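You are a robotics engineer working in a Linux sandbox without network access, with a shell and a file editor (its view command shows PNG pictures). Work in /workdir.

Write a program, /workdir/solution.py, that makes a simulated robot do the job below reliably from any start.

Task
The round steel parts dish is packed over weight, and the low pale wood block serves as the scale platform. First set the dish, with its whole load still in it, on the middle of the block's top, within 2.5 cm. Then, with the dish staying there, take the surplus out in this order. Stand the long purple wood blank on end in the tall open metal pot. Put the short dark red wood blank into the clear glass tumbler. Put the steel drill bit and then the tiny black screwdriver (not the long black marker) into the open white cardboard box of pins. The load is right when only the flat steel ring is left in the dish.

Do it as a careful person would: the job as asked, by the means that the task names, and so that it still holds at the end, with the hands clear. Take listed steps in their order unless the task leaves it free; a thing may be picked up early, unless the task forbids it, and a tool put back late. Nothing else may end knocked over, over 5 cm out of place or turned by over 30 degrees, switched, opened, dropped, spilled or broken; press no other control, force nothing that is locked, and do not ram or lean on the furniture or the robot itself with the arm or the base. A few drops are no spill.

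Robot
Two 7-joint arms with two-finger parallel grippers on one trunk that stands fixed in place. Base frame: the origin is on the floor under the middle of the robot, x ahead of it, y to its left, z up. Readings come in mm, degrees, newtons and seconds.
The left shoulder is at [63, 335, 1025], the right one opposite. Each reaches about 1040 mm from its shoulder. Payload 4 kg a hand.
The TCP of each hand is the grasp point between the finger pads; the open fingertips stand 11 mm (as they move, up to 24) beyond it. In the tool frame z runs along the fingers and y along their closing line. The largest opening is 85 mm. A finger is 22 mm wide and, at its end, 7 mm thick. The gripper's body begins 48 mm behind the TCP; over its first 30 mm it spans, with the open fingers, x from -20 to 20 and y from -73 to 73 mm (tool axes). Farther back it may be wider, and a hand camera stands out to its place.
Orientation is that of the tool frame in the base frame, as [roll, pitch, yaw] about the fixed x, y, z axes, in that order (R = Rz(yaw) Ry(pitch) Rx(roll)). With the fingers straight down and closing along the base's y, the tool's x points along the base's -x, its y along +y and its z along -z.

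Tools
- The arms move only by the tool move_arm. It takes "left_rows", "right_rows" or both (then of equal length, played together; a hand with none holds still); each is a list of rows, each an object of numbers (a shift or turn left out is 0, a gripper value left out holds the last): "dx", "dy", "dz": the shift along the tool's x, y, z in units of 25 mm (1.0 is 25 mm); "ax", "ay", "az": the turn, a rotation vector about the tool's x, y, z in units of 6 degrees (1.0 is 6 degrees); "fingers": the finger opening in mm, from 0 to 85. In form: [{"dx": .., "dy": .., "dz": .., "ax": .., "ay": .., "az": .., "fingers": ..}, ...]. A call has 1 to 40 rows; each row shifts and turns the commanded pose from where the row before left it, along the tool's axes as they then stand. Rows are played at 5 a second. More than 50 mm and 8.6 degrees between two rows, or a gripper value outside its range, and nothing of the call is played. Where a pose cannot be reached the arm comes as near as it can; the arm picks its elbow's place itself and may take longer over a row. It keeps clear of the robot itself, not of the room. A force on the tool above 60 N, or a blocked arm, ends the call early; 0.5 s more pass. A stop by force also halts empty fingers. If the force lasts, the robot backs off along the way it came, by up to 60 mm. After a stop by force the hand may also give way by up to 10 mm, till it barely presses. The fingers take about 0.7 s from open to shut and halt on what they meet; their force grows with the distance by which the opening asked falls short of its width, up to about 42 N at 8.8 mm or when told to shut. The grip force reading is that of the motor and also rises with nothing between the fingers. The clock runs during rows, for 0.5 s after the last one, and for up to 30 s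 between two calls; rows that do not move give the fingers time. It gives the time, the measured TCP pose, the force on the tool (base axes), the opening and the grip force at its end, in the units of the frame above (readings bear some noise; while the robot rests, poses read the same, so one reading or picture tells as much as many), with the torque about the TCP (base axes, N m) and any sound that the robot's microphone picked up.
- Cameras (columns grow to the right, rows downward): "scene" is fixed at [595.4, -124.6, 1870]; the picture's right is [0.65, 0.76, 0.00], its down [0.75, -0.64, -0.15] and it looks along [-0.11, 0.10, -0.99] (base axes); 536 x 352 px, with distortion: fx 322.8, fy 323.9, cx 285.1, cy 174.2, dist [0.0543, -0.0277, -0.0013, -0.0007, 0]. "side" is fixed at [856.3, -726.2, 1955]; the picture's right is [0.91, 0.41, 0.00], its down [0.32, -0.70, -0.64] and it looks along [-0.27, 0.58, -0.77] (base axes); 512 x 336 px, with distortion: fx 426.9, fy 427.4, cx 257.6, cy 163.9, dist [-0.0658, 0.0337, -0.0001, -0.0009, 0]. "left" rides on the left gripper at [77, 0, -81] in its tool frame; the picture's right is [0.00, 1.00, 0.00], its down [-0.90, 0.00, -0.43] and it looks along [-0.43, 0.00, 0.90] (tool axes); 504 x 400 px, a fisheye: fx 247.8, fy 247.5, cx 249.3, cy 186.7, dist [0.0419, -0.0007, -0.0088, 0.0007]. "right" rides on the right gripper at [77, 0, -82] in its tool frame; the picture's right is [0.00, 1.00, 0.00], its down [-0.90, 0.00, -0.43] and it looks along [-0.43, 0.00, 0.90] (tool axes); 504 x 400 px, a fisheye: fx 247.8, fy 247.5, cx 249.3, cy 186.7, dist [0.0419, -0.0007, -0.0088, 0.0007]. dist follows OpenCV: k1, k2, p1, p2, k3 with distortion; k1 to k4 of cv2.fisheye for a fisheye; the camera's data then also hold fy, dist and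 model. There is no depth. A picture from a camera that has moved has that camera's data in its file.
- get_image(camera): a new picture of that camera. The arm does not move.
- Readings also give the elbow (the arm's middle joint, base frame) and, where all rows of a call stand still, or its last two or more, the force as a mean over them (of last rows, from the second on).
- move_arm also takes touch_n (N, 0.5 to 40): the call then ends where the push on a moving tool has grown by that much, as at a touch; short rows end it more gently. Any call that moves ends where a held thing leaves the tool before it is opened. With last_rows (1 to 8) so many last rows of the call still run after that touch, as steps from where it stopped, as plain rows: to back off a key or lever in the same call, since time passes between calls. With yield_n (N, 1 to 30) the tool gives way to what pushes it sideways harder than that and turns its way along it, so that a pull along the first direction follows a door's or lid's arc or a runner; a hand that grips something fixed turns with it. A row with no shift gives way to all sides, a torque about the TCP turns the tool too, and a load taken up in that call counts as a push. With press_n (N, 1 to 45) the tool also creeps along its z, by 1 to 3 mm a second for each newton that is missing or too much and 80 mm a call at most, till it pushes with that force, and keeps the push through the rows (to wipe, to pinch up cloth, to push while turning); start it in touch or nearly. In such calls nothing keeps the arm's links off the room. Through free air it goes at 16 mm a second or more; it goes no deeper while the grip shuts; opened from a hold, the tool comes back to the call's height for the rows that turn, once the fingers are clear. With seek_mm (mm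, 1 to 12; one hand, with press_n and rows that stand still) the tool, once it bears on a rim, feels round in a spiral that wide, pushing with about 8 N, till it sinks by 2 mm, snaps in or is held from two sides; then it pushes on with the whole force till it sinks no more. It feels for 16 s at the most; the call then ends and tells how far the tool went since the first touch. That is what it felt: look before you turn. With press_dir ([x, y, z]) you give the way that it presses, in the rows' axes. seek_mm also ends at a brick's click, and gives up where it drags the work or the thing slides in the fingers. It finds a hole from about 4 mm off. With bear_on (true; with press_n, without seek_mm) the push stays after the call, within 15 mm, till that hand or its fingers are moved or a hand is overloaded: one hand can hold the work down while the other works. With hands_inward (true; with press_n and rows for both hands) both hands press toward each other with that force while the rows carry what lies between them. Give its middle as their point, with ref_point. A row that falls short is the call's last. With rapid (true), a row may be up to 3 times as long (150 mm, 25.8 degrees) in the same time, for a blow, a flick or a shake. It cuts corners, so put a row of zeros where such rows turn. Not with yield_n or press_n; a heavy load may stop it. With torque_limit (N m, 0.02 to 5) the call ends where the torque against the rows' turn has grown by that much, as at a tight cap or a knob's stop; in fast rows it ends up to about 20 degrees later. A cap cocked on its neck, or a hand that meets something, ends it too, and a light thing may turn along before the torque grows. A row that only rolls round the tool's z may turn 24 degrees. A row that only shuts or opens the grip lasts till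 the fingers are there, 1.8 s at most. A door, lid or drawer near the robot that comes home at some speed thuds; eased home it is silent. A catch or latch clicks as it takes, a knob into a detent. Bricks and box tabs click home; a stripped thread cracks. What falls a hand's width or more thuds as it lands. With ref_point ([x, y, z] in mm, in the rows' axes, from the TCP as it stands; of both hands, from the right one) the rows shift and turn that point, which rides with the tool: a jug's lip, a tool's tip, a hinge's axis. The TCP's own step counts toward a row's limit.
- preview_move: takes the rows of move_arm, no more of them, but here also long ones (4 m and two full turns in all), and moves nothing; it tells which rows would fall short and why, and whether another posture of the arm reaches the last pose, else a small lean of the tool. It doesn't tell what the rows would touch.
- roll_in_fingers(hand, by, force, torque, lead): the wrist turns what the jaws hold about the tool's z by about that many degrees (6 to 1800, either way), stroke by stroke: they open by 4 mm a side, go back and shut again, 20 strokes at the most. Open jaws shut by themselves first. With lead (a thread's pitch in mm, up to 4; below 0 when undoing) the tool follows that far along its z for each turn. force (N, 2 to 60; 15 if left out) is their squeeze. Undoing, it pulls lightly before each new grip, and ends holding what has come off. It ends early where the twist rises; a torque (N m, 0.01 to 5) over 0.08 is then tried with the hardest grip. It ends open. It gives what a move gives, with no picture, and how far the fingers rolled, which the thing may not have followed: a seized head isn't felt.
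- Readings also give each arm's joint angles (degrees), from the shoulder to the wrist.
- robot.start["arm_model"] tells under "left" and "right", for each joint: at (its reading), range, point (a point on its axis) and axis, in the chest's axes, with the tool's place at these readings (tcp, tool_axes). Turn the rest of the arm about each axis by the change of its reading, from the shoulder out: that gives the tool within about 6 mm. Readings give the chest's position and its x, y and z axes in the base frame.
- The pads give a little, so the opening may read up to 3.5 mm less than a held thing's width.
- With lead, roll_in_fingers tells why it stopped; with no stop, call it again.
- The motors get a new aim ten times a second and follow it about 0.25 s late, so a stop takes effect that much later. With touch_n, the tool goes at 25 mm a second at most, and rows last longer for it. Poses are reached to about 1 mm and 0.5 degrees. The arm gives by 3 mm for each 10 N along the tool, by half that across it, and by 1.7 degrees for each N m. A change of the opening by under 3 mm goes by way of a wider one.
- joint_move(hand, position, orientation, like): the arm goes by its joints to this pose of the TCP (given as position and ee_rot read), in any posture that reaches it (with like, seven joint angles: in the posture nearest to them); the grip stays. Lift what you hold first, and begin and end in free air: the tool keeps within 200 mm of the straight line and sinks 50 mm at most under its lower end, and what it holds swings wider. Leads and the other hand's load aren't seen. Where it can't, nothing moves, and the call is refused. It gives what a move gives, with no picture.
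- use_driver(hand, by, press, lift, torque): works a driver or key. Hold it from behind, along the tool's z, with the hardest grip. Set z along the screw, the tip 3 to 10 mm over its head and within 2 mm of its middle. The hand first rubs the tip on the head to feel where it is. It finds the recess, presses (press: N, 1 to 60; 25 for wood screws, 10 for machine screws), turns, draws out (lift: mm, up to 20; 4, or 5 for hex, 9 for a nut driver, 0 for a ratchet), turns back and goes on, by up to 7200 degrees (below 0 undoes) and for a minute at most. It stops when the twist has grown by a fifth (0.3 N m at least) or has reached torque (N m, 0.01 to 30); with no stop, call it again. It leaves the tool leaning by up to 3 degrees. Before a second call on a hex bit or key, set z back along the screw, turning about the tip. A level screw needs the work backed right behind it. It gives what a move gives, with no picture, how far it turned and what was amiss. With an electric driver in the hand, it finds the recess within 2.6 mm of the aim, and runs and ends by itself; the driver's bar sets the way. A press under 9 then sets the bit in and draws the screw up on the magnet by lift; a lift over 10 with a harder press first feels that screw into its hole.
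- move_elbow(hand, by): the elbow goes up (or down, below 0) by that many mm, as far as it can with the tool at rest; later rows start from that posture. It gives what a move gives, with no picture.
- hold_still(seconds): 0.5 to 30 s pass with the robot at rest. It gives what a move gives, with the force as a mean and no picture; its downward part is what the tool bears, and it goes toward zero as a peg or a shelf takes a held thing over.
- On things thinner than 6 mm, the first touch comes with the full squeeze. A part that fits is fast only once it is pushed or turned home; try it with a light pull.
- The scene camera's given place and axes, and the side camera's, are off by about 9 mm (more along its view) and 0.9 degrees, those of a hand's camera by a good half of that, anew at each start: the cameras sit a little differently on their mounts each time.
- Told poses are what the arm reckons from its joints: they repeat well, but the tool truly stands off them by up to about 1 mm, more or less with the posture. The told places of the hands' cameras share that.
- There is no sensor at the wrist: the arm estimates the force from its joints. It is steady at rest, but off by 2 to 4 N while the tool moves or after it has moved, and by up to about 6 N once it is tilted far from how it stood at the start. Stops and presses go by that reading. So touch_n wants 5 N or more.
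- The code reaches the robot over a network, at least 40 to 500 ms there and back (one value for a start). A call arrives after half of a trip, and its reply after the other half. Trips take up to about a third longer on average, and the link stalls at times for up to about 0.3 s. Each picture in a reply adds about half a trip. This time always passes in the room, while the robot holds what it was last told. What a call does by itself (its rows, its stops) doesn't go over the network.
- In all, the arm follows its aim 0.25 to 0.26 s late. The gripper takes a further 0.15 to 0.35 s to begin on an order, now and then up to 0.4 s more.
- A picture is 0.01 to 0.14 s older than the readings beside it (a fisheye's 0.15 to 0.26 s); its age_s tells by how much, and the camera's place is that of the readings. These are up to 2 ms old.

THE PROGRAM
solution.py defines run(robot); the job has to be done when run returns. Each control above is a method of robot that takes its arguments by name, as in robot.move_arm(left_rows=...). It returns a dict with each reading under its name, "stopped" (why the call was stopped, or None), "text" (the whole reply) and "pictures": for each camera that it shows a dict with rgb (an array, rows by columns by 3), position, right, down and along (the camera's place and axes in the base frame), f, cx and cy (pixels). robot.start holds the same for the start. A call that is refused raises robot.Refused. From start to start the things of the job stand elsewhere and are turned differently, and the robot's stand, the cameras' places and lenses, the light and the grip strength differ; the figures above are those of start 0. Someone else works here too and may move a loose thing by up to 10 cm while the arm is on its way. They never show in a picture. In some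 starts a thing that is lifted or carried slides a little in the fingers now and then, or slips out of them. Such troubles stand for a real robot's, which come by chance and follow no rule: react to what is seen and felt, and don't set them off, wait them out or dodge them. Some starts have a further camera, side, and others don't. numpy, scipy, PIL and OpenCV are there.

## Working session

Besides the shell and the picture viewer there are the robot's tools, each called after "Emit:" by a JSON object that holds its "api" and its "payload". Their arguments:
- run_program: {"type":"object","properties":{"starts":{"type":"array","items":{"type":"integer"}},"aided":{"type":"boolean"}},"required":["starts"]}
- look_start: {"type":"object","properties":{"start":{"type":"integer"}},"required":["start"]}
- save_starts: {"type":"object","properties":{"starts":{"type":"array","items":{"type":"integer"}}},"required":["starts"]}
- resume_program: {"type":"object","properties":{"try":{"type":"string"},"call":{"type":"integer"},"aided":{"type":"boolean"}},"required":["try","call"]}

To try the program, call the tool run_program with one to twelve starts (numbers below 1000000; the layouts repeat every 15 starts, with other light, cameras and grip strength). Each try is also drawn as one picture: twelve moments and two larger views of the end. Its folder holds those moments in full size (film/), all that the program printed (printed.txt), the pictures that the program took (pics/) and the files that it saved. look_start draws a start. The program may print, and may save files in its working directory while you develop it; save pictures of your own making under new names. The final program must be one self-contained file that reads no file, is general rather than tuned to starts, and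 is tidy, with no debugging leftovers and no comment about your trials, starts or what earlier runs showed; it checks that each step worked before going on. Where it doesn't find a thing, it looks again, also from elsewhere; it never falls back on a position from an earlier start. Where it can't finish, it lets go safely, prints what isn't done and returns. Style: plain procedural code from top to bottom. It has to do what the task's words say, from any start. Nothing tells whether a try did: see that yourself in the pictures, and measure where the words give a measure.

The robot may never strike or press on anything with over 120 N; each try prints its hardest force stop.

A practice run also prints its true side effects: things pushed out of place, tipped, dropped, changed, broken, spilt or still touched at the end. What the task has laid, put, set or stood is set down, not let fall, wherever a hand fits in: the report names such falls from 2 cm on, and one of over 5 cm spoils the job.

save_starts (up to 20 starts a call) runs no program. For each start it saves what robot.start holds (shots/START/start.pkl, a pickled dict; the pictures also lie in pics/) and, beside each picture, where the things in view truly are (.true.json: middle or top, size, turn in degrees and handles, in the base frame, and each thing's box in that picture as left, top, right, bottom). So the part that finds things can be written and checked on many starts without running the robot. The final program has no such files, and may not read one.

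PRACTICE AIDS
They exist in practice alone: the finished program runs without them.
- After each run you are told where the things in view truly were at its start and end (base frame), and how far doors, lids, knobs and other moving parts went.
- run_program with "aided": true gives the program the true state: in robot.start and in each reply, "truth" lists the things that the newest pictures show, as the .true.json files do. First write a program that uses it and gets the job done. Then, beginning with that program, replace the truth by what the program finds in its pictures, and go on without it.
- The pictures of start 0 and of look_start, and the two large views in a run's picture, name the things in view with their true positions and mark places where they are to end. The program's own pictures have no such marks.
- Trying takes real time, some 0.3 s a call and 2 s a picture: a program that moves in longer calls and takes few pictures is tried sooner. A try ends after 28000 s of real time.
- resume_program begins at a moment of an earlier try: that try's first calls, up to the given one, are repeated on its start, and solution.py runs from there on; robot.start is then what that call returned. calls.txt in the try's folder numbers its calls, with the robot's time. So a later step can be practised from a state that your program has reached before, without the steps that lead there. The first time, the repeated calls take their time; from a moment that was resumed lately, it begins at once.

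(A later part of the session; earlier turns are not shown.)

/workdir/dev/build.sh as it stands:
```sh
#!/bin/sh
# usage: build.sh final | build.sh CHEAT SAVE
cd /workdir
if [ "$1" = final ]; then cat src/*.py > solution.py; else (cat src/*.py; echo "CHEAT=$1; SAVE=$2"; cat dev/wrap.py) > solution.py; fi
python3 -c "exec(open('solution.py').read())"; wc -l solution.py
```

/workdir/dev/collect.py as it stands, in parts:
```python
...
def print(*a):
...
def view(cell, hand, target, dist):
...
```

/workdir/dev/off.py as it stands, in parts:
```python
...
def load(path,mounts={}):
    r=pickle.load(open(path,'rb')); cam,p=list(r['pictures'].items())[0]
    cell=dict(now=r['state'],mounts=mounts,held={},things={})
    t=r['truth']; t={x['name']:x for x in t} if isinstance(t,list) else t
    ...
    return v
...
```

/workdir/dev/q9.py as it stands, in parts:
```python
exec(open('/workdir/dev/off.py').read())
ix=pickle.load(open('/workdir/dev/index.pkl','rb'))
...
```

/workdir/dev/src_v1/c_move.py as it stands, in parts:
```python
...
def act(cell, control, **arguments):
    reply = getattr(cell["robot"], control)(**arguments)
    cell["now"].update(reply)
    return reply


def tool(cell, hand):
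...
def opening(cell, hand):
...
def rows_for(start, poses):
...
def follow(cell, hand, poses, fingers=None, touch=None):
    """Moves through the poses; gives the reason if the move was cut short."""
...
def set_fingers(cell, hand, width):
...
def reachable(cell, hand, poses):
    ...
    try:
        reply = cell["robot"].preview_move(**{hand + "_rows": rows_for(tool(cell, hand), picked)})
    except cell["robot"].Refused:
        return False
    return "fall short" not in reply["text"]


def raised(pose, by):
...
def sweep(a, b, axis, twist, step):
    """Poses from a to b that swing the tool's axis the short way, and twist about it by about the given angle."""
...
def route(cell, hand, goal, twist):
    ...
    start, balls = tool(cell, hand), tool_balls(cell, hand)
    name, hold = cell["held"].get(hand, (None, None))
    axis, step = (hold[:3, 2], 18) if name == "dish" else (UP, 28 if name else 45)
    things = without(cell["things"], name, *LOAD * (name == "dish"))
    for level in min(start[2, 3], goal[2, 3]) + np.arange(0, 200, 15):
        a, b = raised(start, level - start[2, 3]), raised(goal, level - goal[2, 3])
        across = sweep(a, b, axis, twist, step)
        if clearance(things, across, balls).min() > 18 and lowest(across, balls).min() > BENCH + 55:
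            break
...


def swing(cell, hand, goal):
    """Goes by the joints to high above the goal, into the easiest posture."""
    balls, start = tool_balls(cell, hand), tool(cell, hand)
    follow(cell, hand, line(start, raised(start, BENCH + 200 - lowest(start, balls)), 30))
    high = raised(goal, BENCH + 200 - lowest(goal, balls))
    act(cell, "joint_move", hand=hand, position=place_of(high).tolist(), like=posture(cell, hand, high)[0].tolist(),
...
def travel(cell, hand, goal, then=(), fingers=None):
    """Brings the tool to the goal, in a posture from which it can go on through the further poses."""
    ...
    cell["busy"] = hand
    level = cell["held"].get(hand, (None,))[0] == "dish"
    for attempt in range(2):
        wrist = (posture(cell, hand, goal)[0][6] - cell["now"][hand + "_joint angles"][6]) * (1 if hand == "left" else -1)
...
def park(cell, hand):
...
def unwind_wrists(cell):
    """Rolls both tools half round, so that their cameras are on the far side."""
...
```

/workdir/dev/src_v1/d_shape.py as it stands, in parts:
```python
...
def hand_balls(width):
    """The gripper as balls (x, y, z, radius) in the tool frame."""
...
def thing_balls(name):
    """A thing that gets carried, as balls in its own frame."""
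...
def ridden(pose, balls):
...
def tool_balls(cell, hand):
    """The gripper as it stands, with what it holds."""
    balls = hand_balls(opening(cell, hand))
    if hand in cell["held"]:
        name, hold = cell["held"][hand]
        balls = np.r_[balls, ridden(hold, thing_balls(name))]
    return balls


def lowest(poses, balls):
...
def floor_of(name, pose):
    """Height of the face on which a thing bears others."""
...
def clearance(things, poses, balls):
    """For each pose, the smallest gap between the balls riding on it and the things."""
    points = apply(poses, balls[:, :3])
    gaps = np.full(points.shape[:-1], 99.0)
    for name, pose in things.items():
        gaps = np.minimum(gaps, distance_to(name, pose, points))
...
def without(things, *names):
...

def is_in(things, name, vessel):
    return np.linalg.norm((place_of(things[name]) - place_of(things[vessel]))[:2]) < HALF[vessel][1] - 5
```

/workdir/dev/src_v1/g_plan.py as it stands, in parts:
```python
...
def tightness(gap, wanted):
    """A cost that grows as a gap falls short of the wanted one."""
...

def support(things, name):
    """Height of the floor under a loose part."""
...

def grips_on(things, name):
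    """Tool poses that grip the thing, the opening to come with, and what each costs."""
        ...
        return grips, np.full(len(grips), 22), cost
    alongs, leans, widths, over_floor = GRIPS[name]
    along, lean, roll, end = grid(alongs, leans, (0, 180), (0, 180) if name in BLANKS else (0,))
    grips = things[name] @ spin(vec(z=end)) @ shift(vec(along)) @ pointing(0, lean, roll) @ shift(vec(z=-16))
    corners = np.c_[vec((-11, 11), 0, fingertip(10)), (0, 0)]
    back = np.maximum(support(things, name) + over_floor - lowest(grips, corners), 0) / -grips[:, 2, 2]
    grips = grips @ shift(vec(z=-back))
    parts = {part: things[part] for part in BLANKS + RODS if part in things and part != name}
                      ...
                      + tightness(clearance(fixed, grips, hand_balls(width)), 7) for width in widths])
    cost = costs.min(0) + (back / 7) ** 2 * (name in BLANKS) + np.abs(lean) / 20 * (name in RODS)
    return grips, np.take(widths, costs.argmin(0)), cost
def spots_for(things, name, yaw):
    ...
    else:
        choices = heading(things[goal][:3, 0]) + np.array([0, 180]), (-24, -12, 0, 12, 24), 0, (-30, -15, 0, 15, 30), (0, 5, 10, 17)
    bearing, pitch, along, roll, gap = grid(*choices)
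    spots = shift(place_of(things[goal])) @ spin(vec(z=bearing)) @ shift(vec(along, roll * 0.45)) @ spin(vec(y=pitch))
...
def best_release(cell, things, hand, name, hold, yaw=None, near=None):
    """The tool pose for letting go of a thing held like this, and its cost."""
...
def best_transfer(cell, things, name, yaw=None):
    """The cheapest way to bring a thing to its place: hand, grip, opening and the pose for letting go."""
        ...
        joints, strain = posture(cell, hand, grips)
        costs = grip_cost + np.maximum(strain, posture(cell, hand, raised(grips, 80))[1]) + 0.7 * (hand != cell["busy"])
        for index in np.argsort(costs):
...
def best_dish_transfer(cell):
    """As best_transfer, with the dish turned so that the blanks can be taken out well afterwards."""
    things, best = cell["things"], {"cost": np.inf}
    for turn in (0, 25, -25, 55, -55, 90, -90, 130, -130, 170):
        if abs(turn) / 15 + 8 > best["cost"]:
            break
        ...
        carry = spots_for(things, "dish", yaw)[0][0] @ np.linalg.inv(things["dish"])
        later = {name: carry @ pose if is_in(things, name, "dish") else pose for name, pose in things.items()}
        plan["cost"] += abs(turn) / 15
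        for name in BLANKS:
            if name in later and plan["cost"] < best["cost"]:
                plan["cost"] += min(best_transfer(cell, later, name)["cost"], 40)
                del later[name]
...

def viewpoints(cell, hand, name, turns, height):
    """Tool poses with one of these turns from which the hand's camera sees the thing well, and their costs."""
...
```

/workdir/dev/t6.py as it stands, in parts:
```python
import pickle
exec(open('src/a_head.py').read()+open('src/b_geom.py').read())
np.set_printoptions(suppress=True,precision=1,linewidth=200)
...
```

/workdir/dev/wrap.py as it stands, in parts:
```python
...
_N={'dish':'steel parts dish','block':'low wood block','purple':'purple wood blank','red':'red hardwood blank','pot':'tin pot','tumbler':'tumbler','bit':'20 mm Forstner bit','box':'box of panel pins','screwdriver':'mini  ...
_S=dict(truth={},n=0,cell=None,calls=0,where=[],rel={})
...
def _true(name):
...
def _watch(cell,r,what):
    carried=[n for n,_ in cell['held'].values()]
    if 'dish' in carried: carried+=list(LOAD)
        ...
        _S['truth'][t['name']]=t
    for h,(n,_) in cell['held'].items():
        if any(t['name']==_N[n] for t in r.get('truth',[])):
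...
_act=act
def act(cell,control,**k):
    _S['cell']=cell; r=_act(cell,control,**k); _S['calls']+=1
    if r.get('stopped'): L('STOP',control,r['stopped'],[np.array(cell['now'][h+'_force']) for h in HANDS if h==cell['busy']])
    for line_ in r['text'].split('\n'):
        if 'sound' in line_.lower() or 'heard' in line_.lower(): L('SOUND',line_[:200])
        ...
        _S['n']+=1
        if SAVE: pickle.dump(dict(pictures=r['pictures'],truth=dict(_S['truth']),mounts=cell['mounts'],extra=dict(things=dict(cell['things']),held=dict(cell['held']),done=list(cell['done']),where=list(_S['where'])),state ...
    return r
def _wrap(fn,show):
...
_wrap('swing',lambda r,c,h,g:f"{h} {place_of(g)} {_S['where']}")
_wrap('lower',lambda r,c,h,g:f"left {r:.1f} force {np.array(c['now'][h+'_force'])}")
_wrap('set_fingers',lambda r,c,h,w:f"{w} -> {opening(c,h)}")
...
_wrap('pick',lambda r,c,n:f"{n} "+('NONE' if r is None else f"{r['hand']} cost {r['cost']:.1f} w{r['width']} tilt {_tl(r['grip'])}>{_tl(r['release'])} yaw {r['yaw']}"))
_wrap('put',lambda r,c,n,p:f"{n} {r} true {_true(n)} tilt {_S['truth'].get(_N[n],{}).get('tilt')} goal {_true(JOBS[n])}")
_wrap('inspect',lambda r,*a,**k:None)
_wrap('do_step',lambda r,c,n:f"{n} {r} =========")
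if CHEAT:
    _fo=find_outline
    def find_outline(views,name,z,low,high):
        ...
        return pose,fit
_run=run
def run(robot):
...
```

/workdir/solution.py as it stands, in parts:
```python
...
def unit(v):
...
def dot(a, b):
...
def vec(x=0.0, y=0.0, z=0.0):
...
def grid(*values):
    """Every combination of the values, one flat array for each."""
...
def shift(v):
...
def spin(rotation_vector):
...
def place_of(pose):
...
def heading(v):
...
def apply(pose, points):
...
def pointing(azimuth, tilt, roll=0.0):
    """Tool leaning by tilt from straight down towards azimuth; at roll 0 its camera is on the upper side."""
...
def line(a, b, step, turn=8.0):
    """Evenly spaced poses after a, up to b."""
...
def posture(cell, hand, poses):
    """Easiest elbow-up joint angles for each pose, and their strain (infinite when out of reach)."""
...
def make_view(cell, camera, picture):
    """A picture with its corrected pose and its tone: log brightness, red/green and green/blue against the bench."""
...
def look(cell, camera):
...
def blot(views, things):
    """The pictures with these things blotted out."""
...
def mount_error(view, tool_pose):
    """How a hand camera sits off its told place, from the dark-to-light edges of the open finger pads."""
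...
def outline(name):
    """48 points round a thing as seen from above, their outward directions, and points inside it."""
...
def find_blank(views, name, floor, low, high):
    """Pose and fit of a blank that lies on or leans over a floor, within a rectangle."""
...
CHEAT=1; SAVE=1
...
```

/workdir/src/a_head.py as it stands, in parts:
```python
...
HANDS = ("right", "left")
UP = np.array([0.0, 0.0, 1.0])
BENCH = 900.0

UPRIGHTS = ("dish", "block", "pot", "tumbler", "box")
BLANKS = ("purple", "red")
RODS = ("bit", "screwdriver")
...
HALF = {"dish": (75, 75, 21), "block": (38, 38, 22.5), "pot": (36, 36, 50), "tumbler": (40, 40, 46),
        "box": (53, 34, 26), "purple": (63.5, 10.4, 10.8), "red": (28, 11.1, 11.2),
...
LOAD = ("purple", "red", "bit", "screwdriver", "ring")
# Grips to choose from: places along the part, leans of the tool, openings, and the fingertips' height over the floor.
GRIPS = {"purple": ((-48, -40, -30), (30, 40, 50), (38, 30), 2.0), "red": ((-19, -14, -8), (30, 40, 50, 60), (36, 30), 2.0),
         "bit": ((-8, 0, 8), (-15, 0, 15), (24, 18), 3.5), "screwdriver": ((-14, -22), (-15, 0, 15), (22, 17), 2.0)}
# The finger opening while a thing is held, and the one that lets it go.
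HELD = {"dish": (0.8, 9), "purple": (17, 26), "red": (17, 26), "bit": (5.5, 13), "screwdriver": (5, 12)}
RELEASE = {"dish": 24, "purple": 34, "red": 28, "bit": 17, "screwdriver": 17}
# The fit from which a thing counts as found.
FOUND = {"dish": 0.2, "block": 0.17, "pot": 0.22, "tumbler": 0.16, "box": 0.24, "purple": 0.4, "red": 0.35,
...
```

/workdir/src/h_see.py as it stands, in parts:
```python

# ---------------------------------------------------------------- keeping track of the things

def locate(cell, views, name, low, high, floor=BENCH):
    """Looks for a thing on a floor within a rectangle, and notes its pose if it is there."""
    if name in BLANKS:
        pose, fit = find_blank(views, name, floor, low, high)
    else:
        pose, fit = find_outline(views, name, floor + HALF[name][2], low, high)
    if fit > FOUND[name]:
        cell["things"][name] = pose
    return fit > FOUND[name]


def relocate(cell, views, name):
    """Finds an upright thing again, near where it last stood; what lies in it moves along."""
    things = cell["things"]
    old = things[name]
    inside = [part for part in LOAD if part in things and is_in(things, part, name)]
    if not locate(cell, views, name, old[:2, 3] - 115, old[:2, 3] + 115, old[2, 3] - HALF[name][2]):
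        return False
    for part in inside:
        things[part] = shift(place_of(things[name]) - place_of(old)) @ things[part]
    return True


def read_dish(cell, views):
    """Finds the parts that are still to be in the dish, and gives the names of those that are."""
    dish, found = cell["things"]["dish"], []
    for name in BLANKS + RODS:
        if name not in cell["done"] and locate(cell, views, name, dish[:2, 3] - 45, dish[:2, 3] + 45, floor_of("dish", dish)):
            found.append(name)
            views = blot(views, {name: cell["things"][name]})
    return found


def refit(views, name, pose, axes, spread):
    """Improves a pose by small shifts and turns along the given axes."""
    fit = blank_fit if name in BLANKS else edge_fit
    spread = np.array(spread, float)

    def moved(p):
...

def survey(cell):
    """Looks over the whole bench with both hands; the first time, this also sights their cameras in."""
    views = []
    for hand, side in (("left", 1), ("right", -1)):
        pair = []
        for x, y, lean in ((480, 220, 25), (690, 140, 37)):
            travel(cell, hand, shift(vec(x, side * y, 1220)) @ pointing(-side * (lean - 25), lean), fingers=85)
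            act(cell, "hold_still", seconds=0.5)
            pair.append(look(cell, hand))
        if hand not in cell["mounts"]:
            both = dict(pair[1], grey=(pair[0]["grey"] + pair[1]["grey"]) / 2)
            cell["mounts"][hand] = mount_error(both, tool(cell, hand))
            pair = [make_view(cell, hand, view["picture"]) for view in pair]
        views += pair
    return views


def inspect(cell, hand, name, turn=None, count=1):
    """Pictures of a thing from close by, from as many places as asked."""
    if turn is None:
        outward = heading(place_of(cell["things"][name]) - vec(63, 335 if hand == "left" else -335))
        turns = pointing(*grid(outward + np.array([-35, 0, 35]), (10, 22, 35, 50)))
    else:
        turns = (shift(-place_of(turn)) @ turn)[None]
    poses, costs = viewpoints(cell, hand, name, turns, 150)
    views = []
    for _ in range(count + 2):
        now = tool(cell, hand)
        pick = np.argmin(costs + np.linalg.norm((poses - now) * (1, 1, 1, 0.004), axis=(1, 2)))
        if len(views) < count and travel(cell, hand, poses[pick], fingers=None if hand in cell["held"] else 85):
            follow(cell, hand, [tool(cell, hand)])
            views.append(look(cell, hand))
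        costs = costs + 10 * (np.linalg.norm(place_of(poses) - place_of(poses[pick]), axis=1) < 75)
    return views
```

```bash
cd /workdir && python3 - <<'EOF'
def sub(f,*pairs):
    s=open('src/'+f).read()
    for a,b in pairs:
        assert s.count(a)==1,(f,a,s.count(a))
        s=s.replace(a,b)
    open('src/'+f,'w').write(s)
s=open('src/a_head.py').read()
sub('a_head.py',
('BENCH = 900.0\n','BENCH = 900.0\nBENCH_AREA = (400, -600), (1020, 500)\n'),
(s[s.index('# Grips to choose'):s.index('# The finger opening while')],
'''# Grips to choose from: places along the part, leans of the tool, openings, and the fingertips' height over its underside.
GRIPS = {"purple": ((-48, -40, -30), (30, 40, 50), (38, 30), 3.0), "red": ((-19, -14, -8), (30, 40, 50, 60), (36, 30), 2.0),
         "bit": ((-8, 0, 8), (-40, -28, -15, 0, 15, 28, 40), (24, 18), 3.3),
         "screwdriver": ((-14, -22), (-40, -28, -15, 0, 15, 28, 40), (22, 17), 1.7)}
'''),
('"screwdriver": (5, 12)}','"screwdriver": (5, 11)}'),
(s[s.index('# The fit from which'):],
'''# The fit from which a thing counts as found in a search, and as still there when the hand is over it.
FOUND = {"dish": 0.17, "block": 0.15, "pot": 0.2, "tumbler": 0.15, "box": 0.19, "purple": 0.4, "red": 0.4,
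         "bit": 0.14, "screwdriver": 0.12, "ring": 0.1}
STILL_THERE = {"dish": 0.26, "purple": 0.3, "red": 0.35, "bit": 0.15, "screwdriver": 0.22}
'''))
sub('c_move.py',
('''    reply = getattr(cell["robot"], control)(**arguments)
    cell["now"].update(reply)
    return reply
''','''    """Calls one of the robot's controls and keeps its readings; a refusal counts as a stop."""
    try:
        reply = getattr(cell["robot"], control)(**arguments)
    except cell["robot"].Refused as refusal:
        return {"stopped": f"refused: {refusal}"}
    cell["now"].update(reply)
    return reply
'''),
('''    try:
        reply = cell["robot"].preview_move(**{hand + "_rows": rows_for(tool(cell, hand), picked)})
    except cell["robot"].Refused:
        return False
    return "fall short" not in reply["text"]
''','''    reply = act(cell, "preview_move", **{hand + "_rows": rows_for(tool(cell, hand), picked)})
    return "text" in reply and "fall short" not in reply["text"]
'''),
('''    name, hold = cell["held"].get(hand, (None, None))
    axis, step = (hold[:3, 2], 18) if name == "dish" else (UP, 28 if name else 45)
    things = without(cell["things"], name, *LOAD * (name == "dish"))
''','''    axis, step = (cell["hold"][:3, 2], 18) if cell["held"] == "dish" else (UP, 28 if cell["held"] else 45)
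'''),
('clearance(things, across, balls).min() > 18','clearance(obstacles(cell), across, balls).min() > 18'),
('''    level = cell["held"].get(hand, (None,))[0] == "dish"
''','''    level = cell["held"] == "dish"
'''),
('''        try:
            swing(cell, hand, goal)
        except cell["robot"].Refused:
            return False
''','''        swing(cell, hand, goal)
'''))
sub('d_shape.py',
('''    if hand in cell["held"]:
        name, hold = cell["held"][hand]
        balls = np.r_[balls, ridden(hold, thing_balls(name))]
    return balls
''','''    return np.r_[balls, ridden(cell["hold"], thing_balls(cell["held"]))] if cell["held"] else balls
'''),
('''between the balls riding on it and the things."""
    points = apply(poses, balls[:, :3])
    gaps = np.full(points.shape[:-1], 99.0)
''','''between the balls riding on it and the things or the bench."""
    points = apply(poses, balls[:, :3])
    gaps = points[..., 2] - BENCH
'''),
('''def is_in(things, name, vessel):
    return np.linalg.norm((place_of(things[name]) - place_of(things[vessel]))[:2]) < HALF[vessel][1] - 5
''','''def apart(a, b):
    """The level distance between two poses."""
    return np.linalg.norm(a[:2, 3] - b[:2, 3])


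def is_in(things, name, vessel):
    return apart(things[name], things[vessel]) < HALF[vessel][1] - 5


def contents(things, vessel):
    return [name for name in LOAD if name in things and is_in(things, name, vessel)]


def obstacles(cell):
    """All things but what is being carried."""
    return without(cell["things"], cell["held"], *contents(cell["things"], "dish") * (cell["held"] == "dish"))
'''))
s=open('src/g_plan.py').read()
sub('g_plan.py',
(s[s.index('def support'):s.index('def grips_on')],''),
('''    alongs, leans, widths, over_floor = GRIPS[name]
''','''    alongs, leans, widths, over_underside = GRIPS[name]
'''),
('''    back = np.maximum(support(things, name) + over_floor - lowest(grips, corners), 0) / -grips[:, 2, 2]
''','''    depth = over_underside - HALF[name][2] - lowest(np.linalg.inv(things[name]) @ grips, corners)
    back = np.maximum(depth, 0) / np.cos(np.radians(lean))
'''),
('''np.abs(lean) / 20 * (name in RODS)''','''(lean / 18) ** 2 * (name in RODS)'''),
('''        choices = heading(things[goal][:3, 0]) + np.array([0, 180]), (-24, -12, 0, 12, 24), 0, (-30, -15, 0, 15, 30), (0, 5, 10, 17)
''','''        gaps = (0, 5, 10, 16) if name == "bit" else (10, 16)
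        choices = heading(things[goal][:3, 0]) + np.array([0, 180]), (-24, -12, 0, 12, 24), 0, (-30, -15, 0, 15, 30), gaps
'''),
('raised(grips, 80)','raised(grips, 65)'),
('''so that the blanks can be taken out well''','''so that its parts can be taken out well'''),
('''abs(turn) / 15 + 8 >''','''abs(turn) / 15 + 14 >'''),
('''        later = {name: carry @ pose if is_in(things, name, "dish") else pose for name, pose in things.items()}
''','''        later = dict(things, **{name: carry @ things[name] for name in ["dish"] + contents(things, "dish")})
'''),
('''        for name in BLANKS:
''','''        for name in BLANKS + RODS:
'''),
('''"cost"], 40)''','''"cost"], 40 if name in BLANKS else 20)'''),
(s[s.index('def viewpoints'):],'''def viewpoints(cell, hand, name, turns):
    """Tool poses with one of these turns from which the hand's camera sees the thing well, its bearings from there, and their costs."""
    camera = shift(vec(77, 0, -81.5)) @ spin(vec(y=-25.5))
    balls = tool_balls(cell, hand) if cell["held"] else hand_balls(85)
    x, y, z, index = grid(np.arange(-200, 201, 40), np.arange(-200, 201, 40), (150, 200), np.arange(len(turns)))
    target = apply(cell["things"][name], outline(name if name in UPRIGHTS else "ring")[0][::4])
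    poses = shift(target.mean(0) + vec(x, y, z) - (turns[index] @ camera)[:, :3, 3]) @ turns[index]
    sight = unit(apply(np.linalg.inv(poses @ camera), target))
    local = apply(np.linalg.inv(camera), balls[:, :3])
    reach = np.sqrt(np.clip(1 - (balls[:, 3] + 4) ** 2 / dot(local, local), 0, 1))
    front = local[:, 2] > 30
    hidden = (np.float32(sight) @ np.float32(unit(local[front])).T > reach[front]).any(-1)
    hidden |= (np.abs(sight[..., 0]) > 0.6) | (sight[..., 2] < 0.62)
    cost = 14 * hidden.mean(-1) + (np.hypot(x, y) / z / 0.55) ** 2 + z / 80 + 4 * (1 - sight[..., 2].mean(-1))
    keep = np.argsort(cost)[:700]
    poses, cost = poses[keep], cost[keep]
    gap = np.minimum(clearance(obstacles(cell), poses, balls), lowest(poses, balls) - BENCH - 35)
    return poses, unit(vec(x, y, z))[keep], cost + posture(cell, hand, poses)[1] + tightness(gap - 22, 25)
'''))
s=open('src/h_see.py').read()
refit=s[s.index('def refit'):s.index('def survey')]
open('src/h_see.py','w').write('''

# ---------------------------------------------------------------- keeping track of the things

def search(views, name, floor, low, high):
    if name in BLANKS:
        return find_blank(views, name, floor, low, high)
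    return find_outline(views, name, floor + HALF[name][2], low, high)


def locate(cell, views, name, low, high, floor=BENCH):
    """Looks for a thing on a floor within a rectangle, and notes its pose if it is there."""
    pose, fit = search(views, name, floor, low, high) if views else (None, 0)
    if fit > FOUND[name]:
        cell["things"][name] = pose
    return fit > FOUND[name]


def relocate(cell, views, name, area=None):
    """Finds an upright thing again, near where it last stood unless an area is given; what lies in it moves along."""
    things = cell["things"]
    old, inside = things[name], contents(things, name)
    floors = {BENCH, floor_of("block", things["block"])} if name == "dish" else {BENCH}
    for floor in sorted(floors, key=lambda z: abs(z + HALF[name][2] - old[2, 3])):
        if locate(cell, views, name, *(area or (old[:2, 3] - 120, old[:2, 3] + 120)), floor):
            for part in inside:
                things[part] = shift(place_of(things[name]) - place_of(old)) @ things[part]
            return True
    return False


def has_moved(cell, views, name):
    """Whether the pictures show the thing away from its noted place; only then is the note changed."""
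    before = dict(cell["things"])
    if relocate(cell, views, name) and apart(before[name], cell["things"][name]) > 12:
        return True
    cell["things"].update(before)
    return False


def read_dish(cell, views, names):
    """Looks for these parts in the dish, and gives the names of those that are there."""
    dish, found = cell["things"]["dish"], []
    low, high, floor = dish[:2, 3] - 45, dish[:2, 3] + 45, floor_of("dish", dish)
    for group in ("purple",), ("red",), RODS, ("ring",):
        group = [name for name in group if name in names]
        if len(group) > 1:
            bit, screwdriver = (search(views, name, floor, low, high)[1] for name in group)
            group = group[::-1] if screwdriver > 1.2 * bit else group
        for name in group:
            if locate(cell, views, name, low, high, floor):
                found.append(name)
                views = blot(views, {name: cell["things"][name]})
    return found


'''+refit+'''def survey(cell):
    """Looks over the whole bench with both hands, each time from other places; the first time also sights their cameras in."""
    views, aside = [], (0, 110, -70)[cell["surveys"] % 3]
    cell["surveys"] += 1
    for hand, side in (("left", 1), ("right", -1)):
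        pair = []
        for x, y, lean in ((480, 220, 25), (690, 140, 37)):
            travel(cell, hand, shift(vec(x, side * (y + aside), 1220)) @ pointing(-side * (lean - 25), lean), fingers=85)
            act(cell, "hold_still", seconds=0.5)
            pair.append(look(cell, hand))
        if hand not in cell["mounts"]:
            both = dict(pair[1], grey=(pair[0]["grey"] + pair[1]["grey"]) / 2)
            cell["mounts"][hand] = mount_error(both, tool(cell, hand))
            pair = [make_view(cell, hand, view["picture"]) for view in pair]
        views += pair
    return views


def inspect(cell, name, count=1, turn=None):
    """Close pictures of a thing from different sides, shunning sides that were used lately."""
    options = {}
    for hand in [cell["busy"]] if cell["held"] else HANDS:
        outward = heading(place_of(cell["things"][name]) - vec(63, 335 if hand == "left" else -335))
        turns = pointing(*grid(outward + np.array([-35, 0, 35]), (10, 22, 35, 50))) if turn is None else spin(0 * UP)[None] @ turn
        options[hand] = viewpoints(cell, hand, name, shift(-place_of(turns)) @ turns)
    hand = min(options, key=lambda hand: options[hand][2].min() + 3 * (hand != cell["busy"]))
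    (poses, bearings, costs), views = options[hand], []
    for seen, bearing in cell["sides used"]:
        costs = costs + 2.5 * (seen == name) * (bearings @ bearing > 0.97)
    for _ in range(count + 2):
        pick = np.argmin(costs + np.linalg.norm((poses - tool(cell, hand)) * (1, 1, 1, 0.004), axis=(1, 2)))
        if len(views) == count or costs[pick] == np.inf:
            break
        if travel(cell, hand, poses[pick], fingers=None if cell["held"] else 85):
            act(cell, "hold_still", seconds=0.5)
            views.append(look(cell, hand))
            cell["sides used"].append((name, bearings[pick]))
        elif cell["held"] and not holding(cell):
            break
        costs = costs + 10 * (bearings @ bearings[pick] > 0.9)
    return views


def look_for(cell, name, count=1):
    """Close pictures in which an upright thing has been found again; the whole bench is searched if it has gone."""
    for attempt in range(3):
        if attempt == 2:
            relocate(cell, survey(cell), name, BENCH_AREA)
        views = inspect(cell, name, count)
        if relocate(cell, views, name):
            return views
    return []


def find_on_bench(cell, name):
    """Looks for a part on the bench, around where it was last."""
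    for reach in (130, 20):
        spot = cell["things"][name][:2, 3]
        if not locate(cell, inspect(cell, name, 2), name, spot - reach, spot + reach):
            return False
    return True


def find(cell, name):
    """Notes where the dish or a part now lies, and what lies beside it; tells whether it was found."""
    things = cell["things"]
    strayed = name in cell["lost"] and not is_in(things, name, "dish")
    if strayed and find_on_bench(cell, name):
        return True
    views = look_for(cell, "dish", 2)
    if views and name in ["dish"] + read_dish(cell, views, [part for part in JOBS if part not in cell["done"]]):
        return True
    if name in BLANKS:
        return locate(cell, survey(cell), name, *BENCH_AREA) and find_on_bench(cell, name)
    return name in cell["lost"] and name in RODS and not strayed and find_on_bench(cell, name)
''')
open('src/i_job.py','w').write('''

# ---------------------------------------------------------------- picking up and setting down

def holding(cell):
    """Whether the held thing is still between the fingers."""
    low, high = HELD[cell["held"]]
    return low < opening(cell, cell["busy"]) < high


def note_release(cell):
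    """Notes that the held thing has left the hand, and where."""
    things, name = cell["things"], cell["held"]
    carry = tool(cell, cell["busy"]) @ cell["hold"] @ np.linalg.inv(things[name])
    for part in [name] + (contents(things, name) if name == "dish" else []):
        things[part] = carry @ things[part]
    cell["held"] = None


def lower(cell, goal):
    """Moves gently to the goal until something is touched; gives the distance that is left."""
    hand = cell["busy"]
    follow(cell, hand, line(tool(cell, hand), goal, 5), touch=8)
    return np.linalg.norm(place_of(goal) - place_of(tool(cell, hand)))


def let_go(cell):
    hand, name = cell["busy"], cell["held"]
    note_release(cell)
    set_fingers(cell, hand, RELEASE[name])
    now = tool(cell, hand)
    follow(cell, hand, line(now, shift((-now[:3, 2] if name == "dish" else UP) * 65) @ now, 13))


def pick(cell, name):
    """Grips and lifts a thing that has just been seen; gives the plan, or None if that did not work."""
    things = cell["things"]
    plan = best_dish_transfer(cell) if name == "dish" else best_transfer(cell, things, name)
    if plan["cost"] == np.inf:
        return None
    hand, grip, seen = plan["hand"], plan["grip"], things[name]
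    back = -grip[:3, 2] if name == "dish" else UP
    onward = line(raised(grip, 90), raised(plan["release"], 60), 40) if name == "dish" else [raised(grip, 60)]
    if not travel(cell, hand, shift(back * 55) @ grip, [grip, *onward], plan["width"]):
        cell["failed grips"].append(grip)
        return None
    act(cell, "hold_still", seconds=0.5)
    views = [look(cell, hand)]
    for thing in ["dish"] * is_in(things, name, "dish") + [name] * (name != "dish"):
        pose, fit = refit(views, thing, things[thing], things[thing], (1.5, 1.5, 0, 0, 0, 0) if thing == "dish" else (0.3, 2, 0, 0, 0, 1.5))
        if fit < STILL_THERE[thing]:
            cell["failed grips"].append(grip)
            return None
    things[name], grip = pose, pose @ np.linalg.inv(seen) @ grip
    follow(cell, hand, line(tool(cell, hand), shift(back * 35) @ grip, 10))
    if lower(cell, grip) < (2 if name in RODS else 5):
        set_fingers(cell, hand, 0)
        cell["held"], cell["hold"] = name, np.linalg.inv(tool(cell, hand)) @ pose
        if holding(cell):
            follow(cell, hand, sweep(tool(cell, hand), raised(grip, 45), UP, 0, 9))
            return plan
        cell["held"] = None
        set_fingers(cell, hand, plan["width"])
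    cell["failed grips"].append(grip)
    follow(cell, hand, line(tool(cell, hand), shift(back * 55) @ grip, 15))
    return None


def see_hold(cell, views):
    """Corrects how the held thing sits in the fingers, and gives the pictures with it blotted out."""
    name, now = cell["held"], tool(cell, cell["busy"])
    pose, _ = refit(views, name, now @ cell["hold"], now @ shift(vec(z=15)), (3, 0.5, 2, 2 * (name == "dish"), 4, 0))
    cell["hold"] = np.linalg.inv(now) @ pose
    return blot(views, {name: pose})


def put(cell, plan):
    """Takes the held thing to its place and lets go of it there, if that can be done."""
    things, name, hand, release = cell["things"], cell["held"], plan["hand"], plan["release"]
    goal = JOBS[name]
    for _ in range(5):
        views = inspect(cell, goal, turn=release) if holding(cell) else []
        if not (views and holding(cell) and relocate(cell, see_hold(cell, views), goal)):
            continue
        release, cost = best_release(cell, things, hand, name, cell["hold"], plan["yaw"], release)
        if cost == np.inf:
            return
        above = raised(release, things[goal][2, 3] + HALF[goal][2] + 25 - lowest(release, tool_balls(cell, hand)))
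        if not travel(cell, hand, above, [release]):
            continue
        act(cell, "hold_still", seconds=0.5)
        meant = place_of(release @ cell["hold"])
        if not holding(cell) or has_moved(cell, see_hold(cell, [look(cell, hand)]), goal):
            continue
        if np.linalg.norm(place_of(release @ cell["hold"]) - meant) > 6:
            continue
        left = lower(cell, shift(-2 * UP) @ release)
        if left < 14 and holding(cell):
            return let_go(cell)
        follow(cell, hand, line(tool(cell, hand), above, 15))


def put_back(cell, pose):
    """Sets the held thing down where it came from, or else on whatever is below it."""
    hand, release = cell["busy"], pose @ np.linalg.inv(cell["hold"])
    if not travel(cell, hand, raised(release, 45), [release]):
        release = shift(UP * (BENCH - lowest(tool(cell, hand), tool_balls(cell, hand)))) @ tool(cell, hand)
    lower(cell, release)
    let_go(cell)


# ---------------------------------------------------------------- the job

def dish_is_placed(cell):
    things = cell["things"]
    return things["dish"][2, 3] > floor_of("block", things["block"]) + 10 and apart(things["dish"], things["block"]) < 18


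def has_arrived(cell, name):
    """Looks whether a thing that has left the hand is in its place."""
    things, goal = cell["things"], JOBS[name]
    if name == "dish":
        views = look_for(cell, "dish")
        return bool(views) and dish_is_placed(cell) and not has_moved(cell, blot(views, {name: things[name]}), goal)
    released = things.pop(name)
    views = look_for(cell, goal)
    things[name] = released
    if name in RODS or not views:
        return bool(views) and is_in(things, name, goal)
    spot, z = things[goal][:2, 3], things[goal][2, 3] + HALF[goal][2] + 10 if name == "purple" else floor_of(goal, things[goal]) + 15
    return len(colour_patch(views, name, z, spot - 28, spot + 28)) > 50


def do_step(cell, name):
    """Brings one thing to its place, trying again from wherever it lies."""
    cell["failed grips"], misses = [], 0
    for _ in range(8):
        if not find(cell, name):
            misses += 1
            if misses == 3:
                break
            continue
        origin = cell["things"][name]
        plan = pick(cell, name)
        if plan is None:
            continue
        cell["sides used"] = []
        put(cell, plan)
        if cell["held"] and holding(cell):
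            put_back(cell, origin)
            look_for(cell, JOBS[name])
            continue
        if cell["held"]:
            note_release(cell)
        cell["sides used"] = []
        if has_arrived(cell, name):
            cell["sides used"] = []
            return True
        cell["lost"].append(name)
    return False


def find_uprights(cell):
    for _ in range(3):
        views = survey(cell)
        if all([name in cell["things"] or locate(cell, views, name, *BENCH_AREA) for name in UPRIGHTS]):
            return True
    return False


def last_look(cell):
    """What is amiss with the dish and its load."""
    views = look_for(cell, "dish", 2)
    if not views:
        return ["the dish was not seen at the end"]
    left = read_dish(cell, views, LOAD)
    faults = [f"the {name} part seems to be in the dish still" for name in left if name != "ring"]
    faults += ["the ring was not seen in the dish"] * ("ring" not in left)
    return faults + ["the dish is not on the middle of the block"] * (not dish_is_placed(cell))


def run(robot):
    cell = {"robot": robot, "now": dict(robot.start), "arms": robot.start["arm_model"], "mounts": {}, "things": {},
            "busy": None, "held": None, "hold": None, "done": [], "lost": [], "failed grips": [], "sides used": [], "surveys": 0}
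    unwind_wrists(cell)
    if find_uprights(cell):
        for name in JOBS:
            if not do_step(cell, name):
                break
            cell["done"].append(name)
    faults = [f"{name} to {goal}" for name, goal in JOBS.items() if name not in cell["done"]] or last_look(cell)
    park(cell, cell["busy"])
    print("Not done: " + "; ".join(faults) if faults else "Done: only the ring is left in the dish on the block.")
''')
s=open('dev/wrap.py').read()
s=s.replace("carried=[n for n,_ in cell['held'].values()]","carried=[cell['held']] if cell['held'] else []")
s=s.replace("for h,(n,_) in cell['held'].items():","for h,n in [(cell['busy'],cell['held'])]*bool(cell['held']):")
s=s.replace("held=dict(cell['held'])","held={cell['busy']:(cell['held'],cell['hold'])} if cell['held'] else {}")
s=s.replace("_S['cell']=cell; r=_act(cell,control,**k); _S['calls']+=1","_S['cell']=cell; r=_act(cell,control,**k); _S['calls']+=1\n    if control=='preview_move': return r")
s=s.replace("for line_ in r['text']","for line_ in r.get('text','')")
s=s.replace("""_wrap('lower',lambda r,c,h,g:f"left {r:.1f} force {np.array(c['now'][h+'_force'])}")""","""_wrap('lower',lambda r,c,g:f"left {r:.1f} force {np.array(c['now'][c['busy']+'_force'])} w {opening(c,c['busy'])}")""")
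i=s.index("_wrap('put',"); j=s.index("_wrap('do_step'")
s=s[:i]+'''_wrap('put',lambda r,c,p:f"held {c['held']} w {opening(c,c['busy'])}")
_wrap('put_back',lambda r,c,p:"!!")
_wrap('has_arrived',lambda r,c,n:f"{n} {r} true {_true(n)} tilt {_S['truth'].get(_N[n],{}).get('tilt')} goal {_true(JOBS[n])}")
_wrap('has_moved',lambda r,c,v,n:f"{n} !!" if r else None)
_wrap('find',lambda r,c,n:None if r else f"{n} NOT FOUND !!")
_wrap('survey',lambda r,c:f"{c['surveys']}")
_wrap('colour_patch',lambda r,v,n,*a:f"{n} {len(r)}" if 'has_arrived' in _S['where'][-1] else None)
_wrap('last_look',lambda r,c:f"{r}")
_wrap('inspect',lambda r,*a,**k:None)
'''+s[j:]
s=s[:s.index('if CHEAT:')]+s[s.index('_run=run'):]
open('dev/wrap.py','w').write(s)
s=open('dev/off.py').read()
open('dev/off.py','w').write(s.replace("held={},things={}","held=None,things={}"))
EOF
sed -i 's/else spin(0 \* UP)\[None\] @ turn/else turn[None]/' src/h_see.py; dev/build.sh 0 1; python3 -m pyflakes solution.py 2>/dev/null | head; cat dev/p12.py; sed -n 1,3p runs/009_start39/calls.txt
```

```text
1202 solution.py
exec(open('/workdir/dev/p2.py').read().split("\nif __name__")[0])
def world(tr):
    T={n:standing(np.array([*tr[n]['centre'][:2],BENCH+HALF[n][2],tr[n]['yaw']])) for n in UPRIGHTS}
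    for n,yaw,p in (('purple',90,6),('red',89,0),('bit',-32,0),('screwdriver',3,0)): T[n]=standing(np.array([*tr[n]['centre'],yaw]))@spin(vec(y=p))
    return T
def desc(p,T,n):
    if p['cost']==np.inf: return f' |{n[:3]} NONE'
    g,r=p['grip'],p['release']; h=np.linalg.inv(g)@T[n]; s=r@h
    tilt=lambda q:np.degrees(np.arccos(-q[2,2]))
    return f" |{n[:3]} {p['hand'][0]} c{p['cost']:.1f} w{p['width']} t{tilt(g):.0f}>{tilt(r):.0f}"+(f" z{s[2,3]:.0f} p{np.degrees(np.arcsin(abs(s[2,0]))):.0f}" if n in('red','bit') else '')+(f" a{-np.linalg.inv(h)[0,3]:.0f} g{clearance({'t':0} and {JOBS[n]:T[JOBS[n]]},r,hand_balls(RELEASE[n])):.1f}" if n=='red' else '')
if __name__=='__main__':
  for k in range(15):
    st=pickle.load(open(f'shots/{k}/start.pkl','rb')); tr={}
    r=[r for r in RUNS if int(r[-2:])%15==k][0]; tr=load(f'{r}/scene.pkl')['truth']
    cell=dict(now=st,arms=st['arm_model'],things=world(tr),held={},busy='right'); cell['failed grips']=[]
    T=cell['things']; t=time.time(); p=best_dish_transfer(cell); s=f"{k:2d} turn{p['yaw']+90:4.0f} {time.time()-t:.0f}s"+desc(p,T,'dish')
    carry=p['release']@np.linalg.inv(p['grip']); T={n:carry@P if is_in(T,n,'dish') else P for n,P in T.items()}
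    for n in ('purple','red','bit','screwdriver'):
        p=best_transfer(cell,T,n); s+=desc(p,T,n)
        if p['cost']<np.inf: T[n]=p['release']@np.linalg.inv(p['grip'])@T[n]
    print(s)
1 3.4 s move_arm
2 3.7 s preview_move
3 6.8 s move_arm
```

```bash
cd /workdir && sed -i 's/    return apart(things\[name\], things\[vessel\]) < HALF\[vessel\]\[1\] - 5/    return bool(apart(things[name], things[vessel]) < HALF[vessel][1] - 5)/' src/d_shape.py && sed -i "1s/.*/exec(open('\/workdir\/dev\/off.py').read())/; s/held={},busy/held=None,busy/; s/for k in range(15):/for k in range(int(sys.argv[1]),15,2):/" dev/p12.py && (python3 dev/p12.py 0 > /tmp/o0 2>&1 & python3 dev/p12.py 1 > /tmp/o1 2>&1; wait); sort -n /tmp/o0 /tmp/o1
```

```text
 0 turn   0 5s |dis r c17.1 w22 t20>20 |pur r c1.6 w38 t24>60 |red r c6.8 w30 t30>15 z953 p45 a24 g5.3 |bit r c2.0 w24 t0>12 z921 p12 |scr r c5.1 w17 t0>0
 1 turn   0 9s |dis r c20.2 w22 t20>20 |pur r c2.3 w38 t24>60 |red r c6.9 w30 t30>15 z953 p45 a24 g5.3 |bit l c3.5 w24 t15>3 z921 p12 |scr r c6.0 w17 t15>15
 2 turn   0 6s |dis r c19.3 w22 t20>20 |pur r c2.0 w38 t24>60 |red r c7.4 w30 t30>15 z953 p45 a24 g5.3 |bit r c2.5 w24 t0>12 z921 p12 |scr r c5.8 w17 t15>15
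 3 turn   0 11s |dis r c25.5 w22 t20>20 |pur r c2.4 w38 t24>60 |red r c8.0 w30 t30>15 z953 p45 a24 g5.3 |bit r c5.6 w24 t15>17 z929 p24 |scr r c7.8 w17 t0>19
 4 turn   0 11s |dis r c20.5 w22 t20>20 |pur r c2.9 w38 t24>60 |red r c6.8 w30 t30>15 z953 p45 a24 g5.3 |bit l c3.3 w24 t15>3 z921 p12 |scr r c6.0 w17 t15>15
 5 turn   0 6s |dis r c17.4 w22 t20>20 |pur r c1.7 w38 t24>60 |red r c6.8 w30 t30>15 z953 p45 a24 g5.3 |bit r c2.0 w24 t0>12 z921 p12 |scr r c5.1 w17 t0>0
 6 turn   0 9s |dis r c18.4 w22 t20>20 |pur r c1.7 w38 t24>60 |red r c6.8 w30 t30>15 z953 p45 a24 g5.3 |bit r c2.5 w24 t0>12 z921 p12 |scr r c5.8 w17 t15>15
 7 turn   0 18s |dis r c21.3 w22 t20>20 |pur r c1.7 w38 t24>60 |red r c6.9 w30 t30>15 z953 p45 a24 g5.3 |bit l c4.4 w24 t15>39 z929 p24 |scr l c6.8 w17 t15>15
 8 turn   0 17s |dis r c23.6 w22 t20>20 |pur l c6.1 w38 t36>60 |red r c7.2 w30 t30>15 z953 p45 a24 g5.3 |bit r c3.0 w24 t0>24 z929 p24 |scr r c5.8 w17 t15>15
 9 turn   0 9s |dis r c21.3 w22 t20>20 |pur r c2.2 w38 t34>50 |red r c9.0 w30 t30>15 z953 p45 a24 g5.3 |bit r c2.7 w24 t15>3 z921 p12 |scr r c5.8 w17 t15>15
10 turn   0 8s |dis r c20.0 w22 t20>20 |pur r c2.2 w38 t24>60 |red r c7.8 w30 t30>15 z953 p45 a24 g5.3 |bit r c2.6 w24 t15>3 z921 p12 |scr r c5.8 w17 t15>15
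11 turn   0 6s |dis r c17.6 w22 t20>20 |pur r c1.6 w38 t24>60 |red r c7.3 w30 t30>15 z953 p45 a24 g5.3 |bit r c2.0 w24 t0>12 z921 p12 |scr r c5.1 w17 t0>0
12 turn   0 6s |dis r c17.4 w22 t20>20 |pur r c1.7 w38 t24>60 |red r c6.8 w30 t30>15 z953 p45 a24 g5.3 |bit r c2.0 w24 t0>12 z921 p12 |scr r c5.1 w17 t0>0
13 turn   0 18s |dis r c26.0 w22 t20>20 |pur r c1.6 w38 t24>60 |red r c8.5 w30 t30>30 z955 p60 a24 g3.5 |bit r c4.9 w24 t15>39 z929 p24 |scr r c8.9 w17 t0>28
14 turn   0 9s |dis r c21.5 w22 t20>20 |pur r c1.9 w38 t24>60 |red r c7.2 w30 t30>15 z953 p45 a24 g5.3 |bit r c3.7 w24 t0>24 z929 p24 |scr r c7.1 w17 t15>15
```

```bash
cd /workdir && dev/build.sh 0 1
```

```text
1202 solution.py
```

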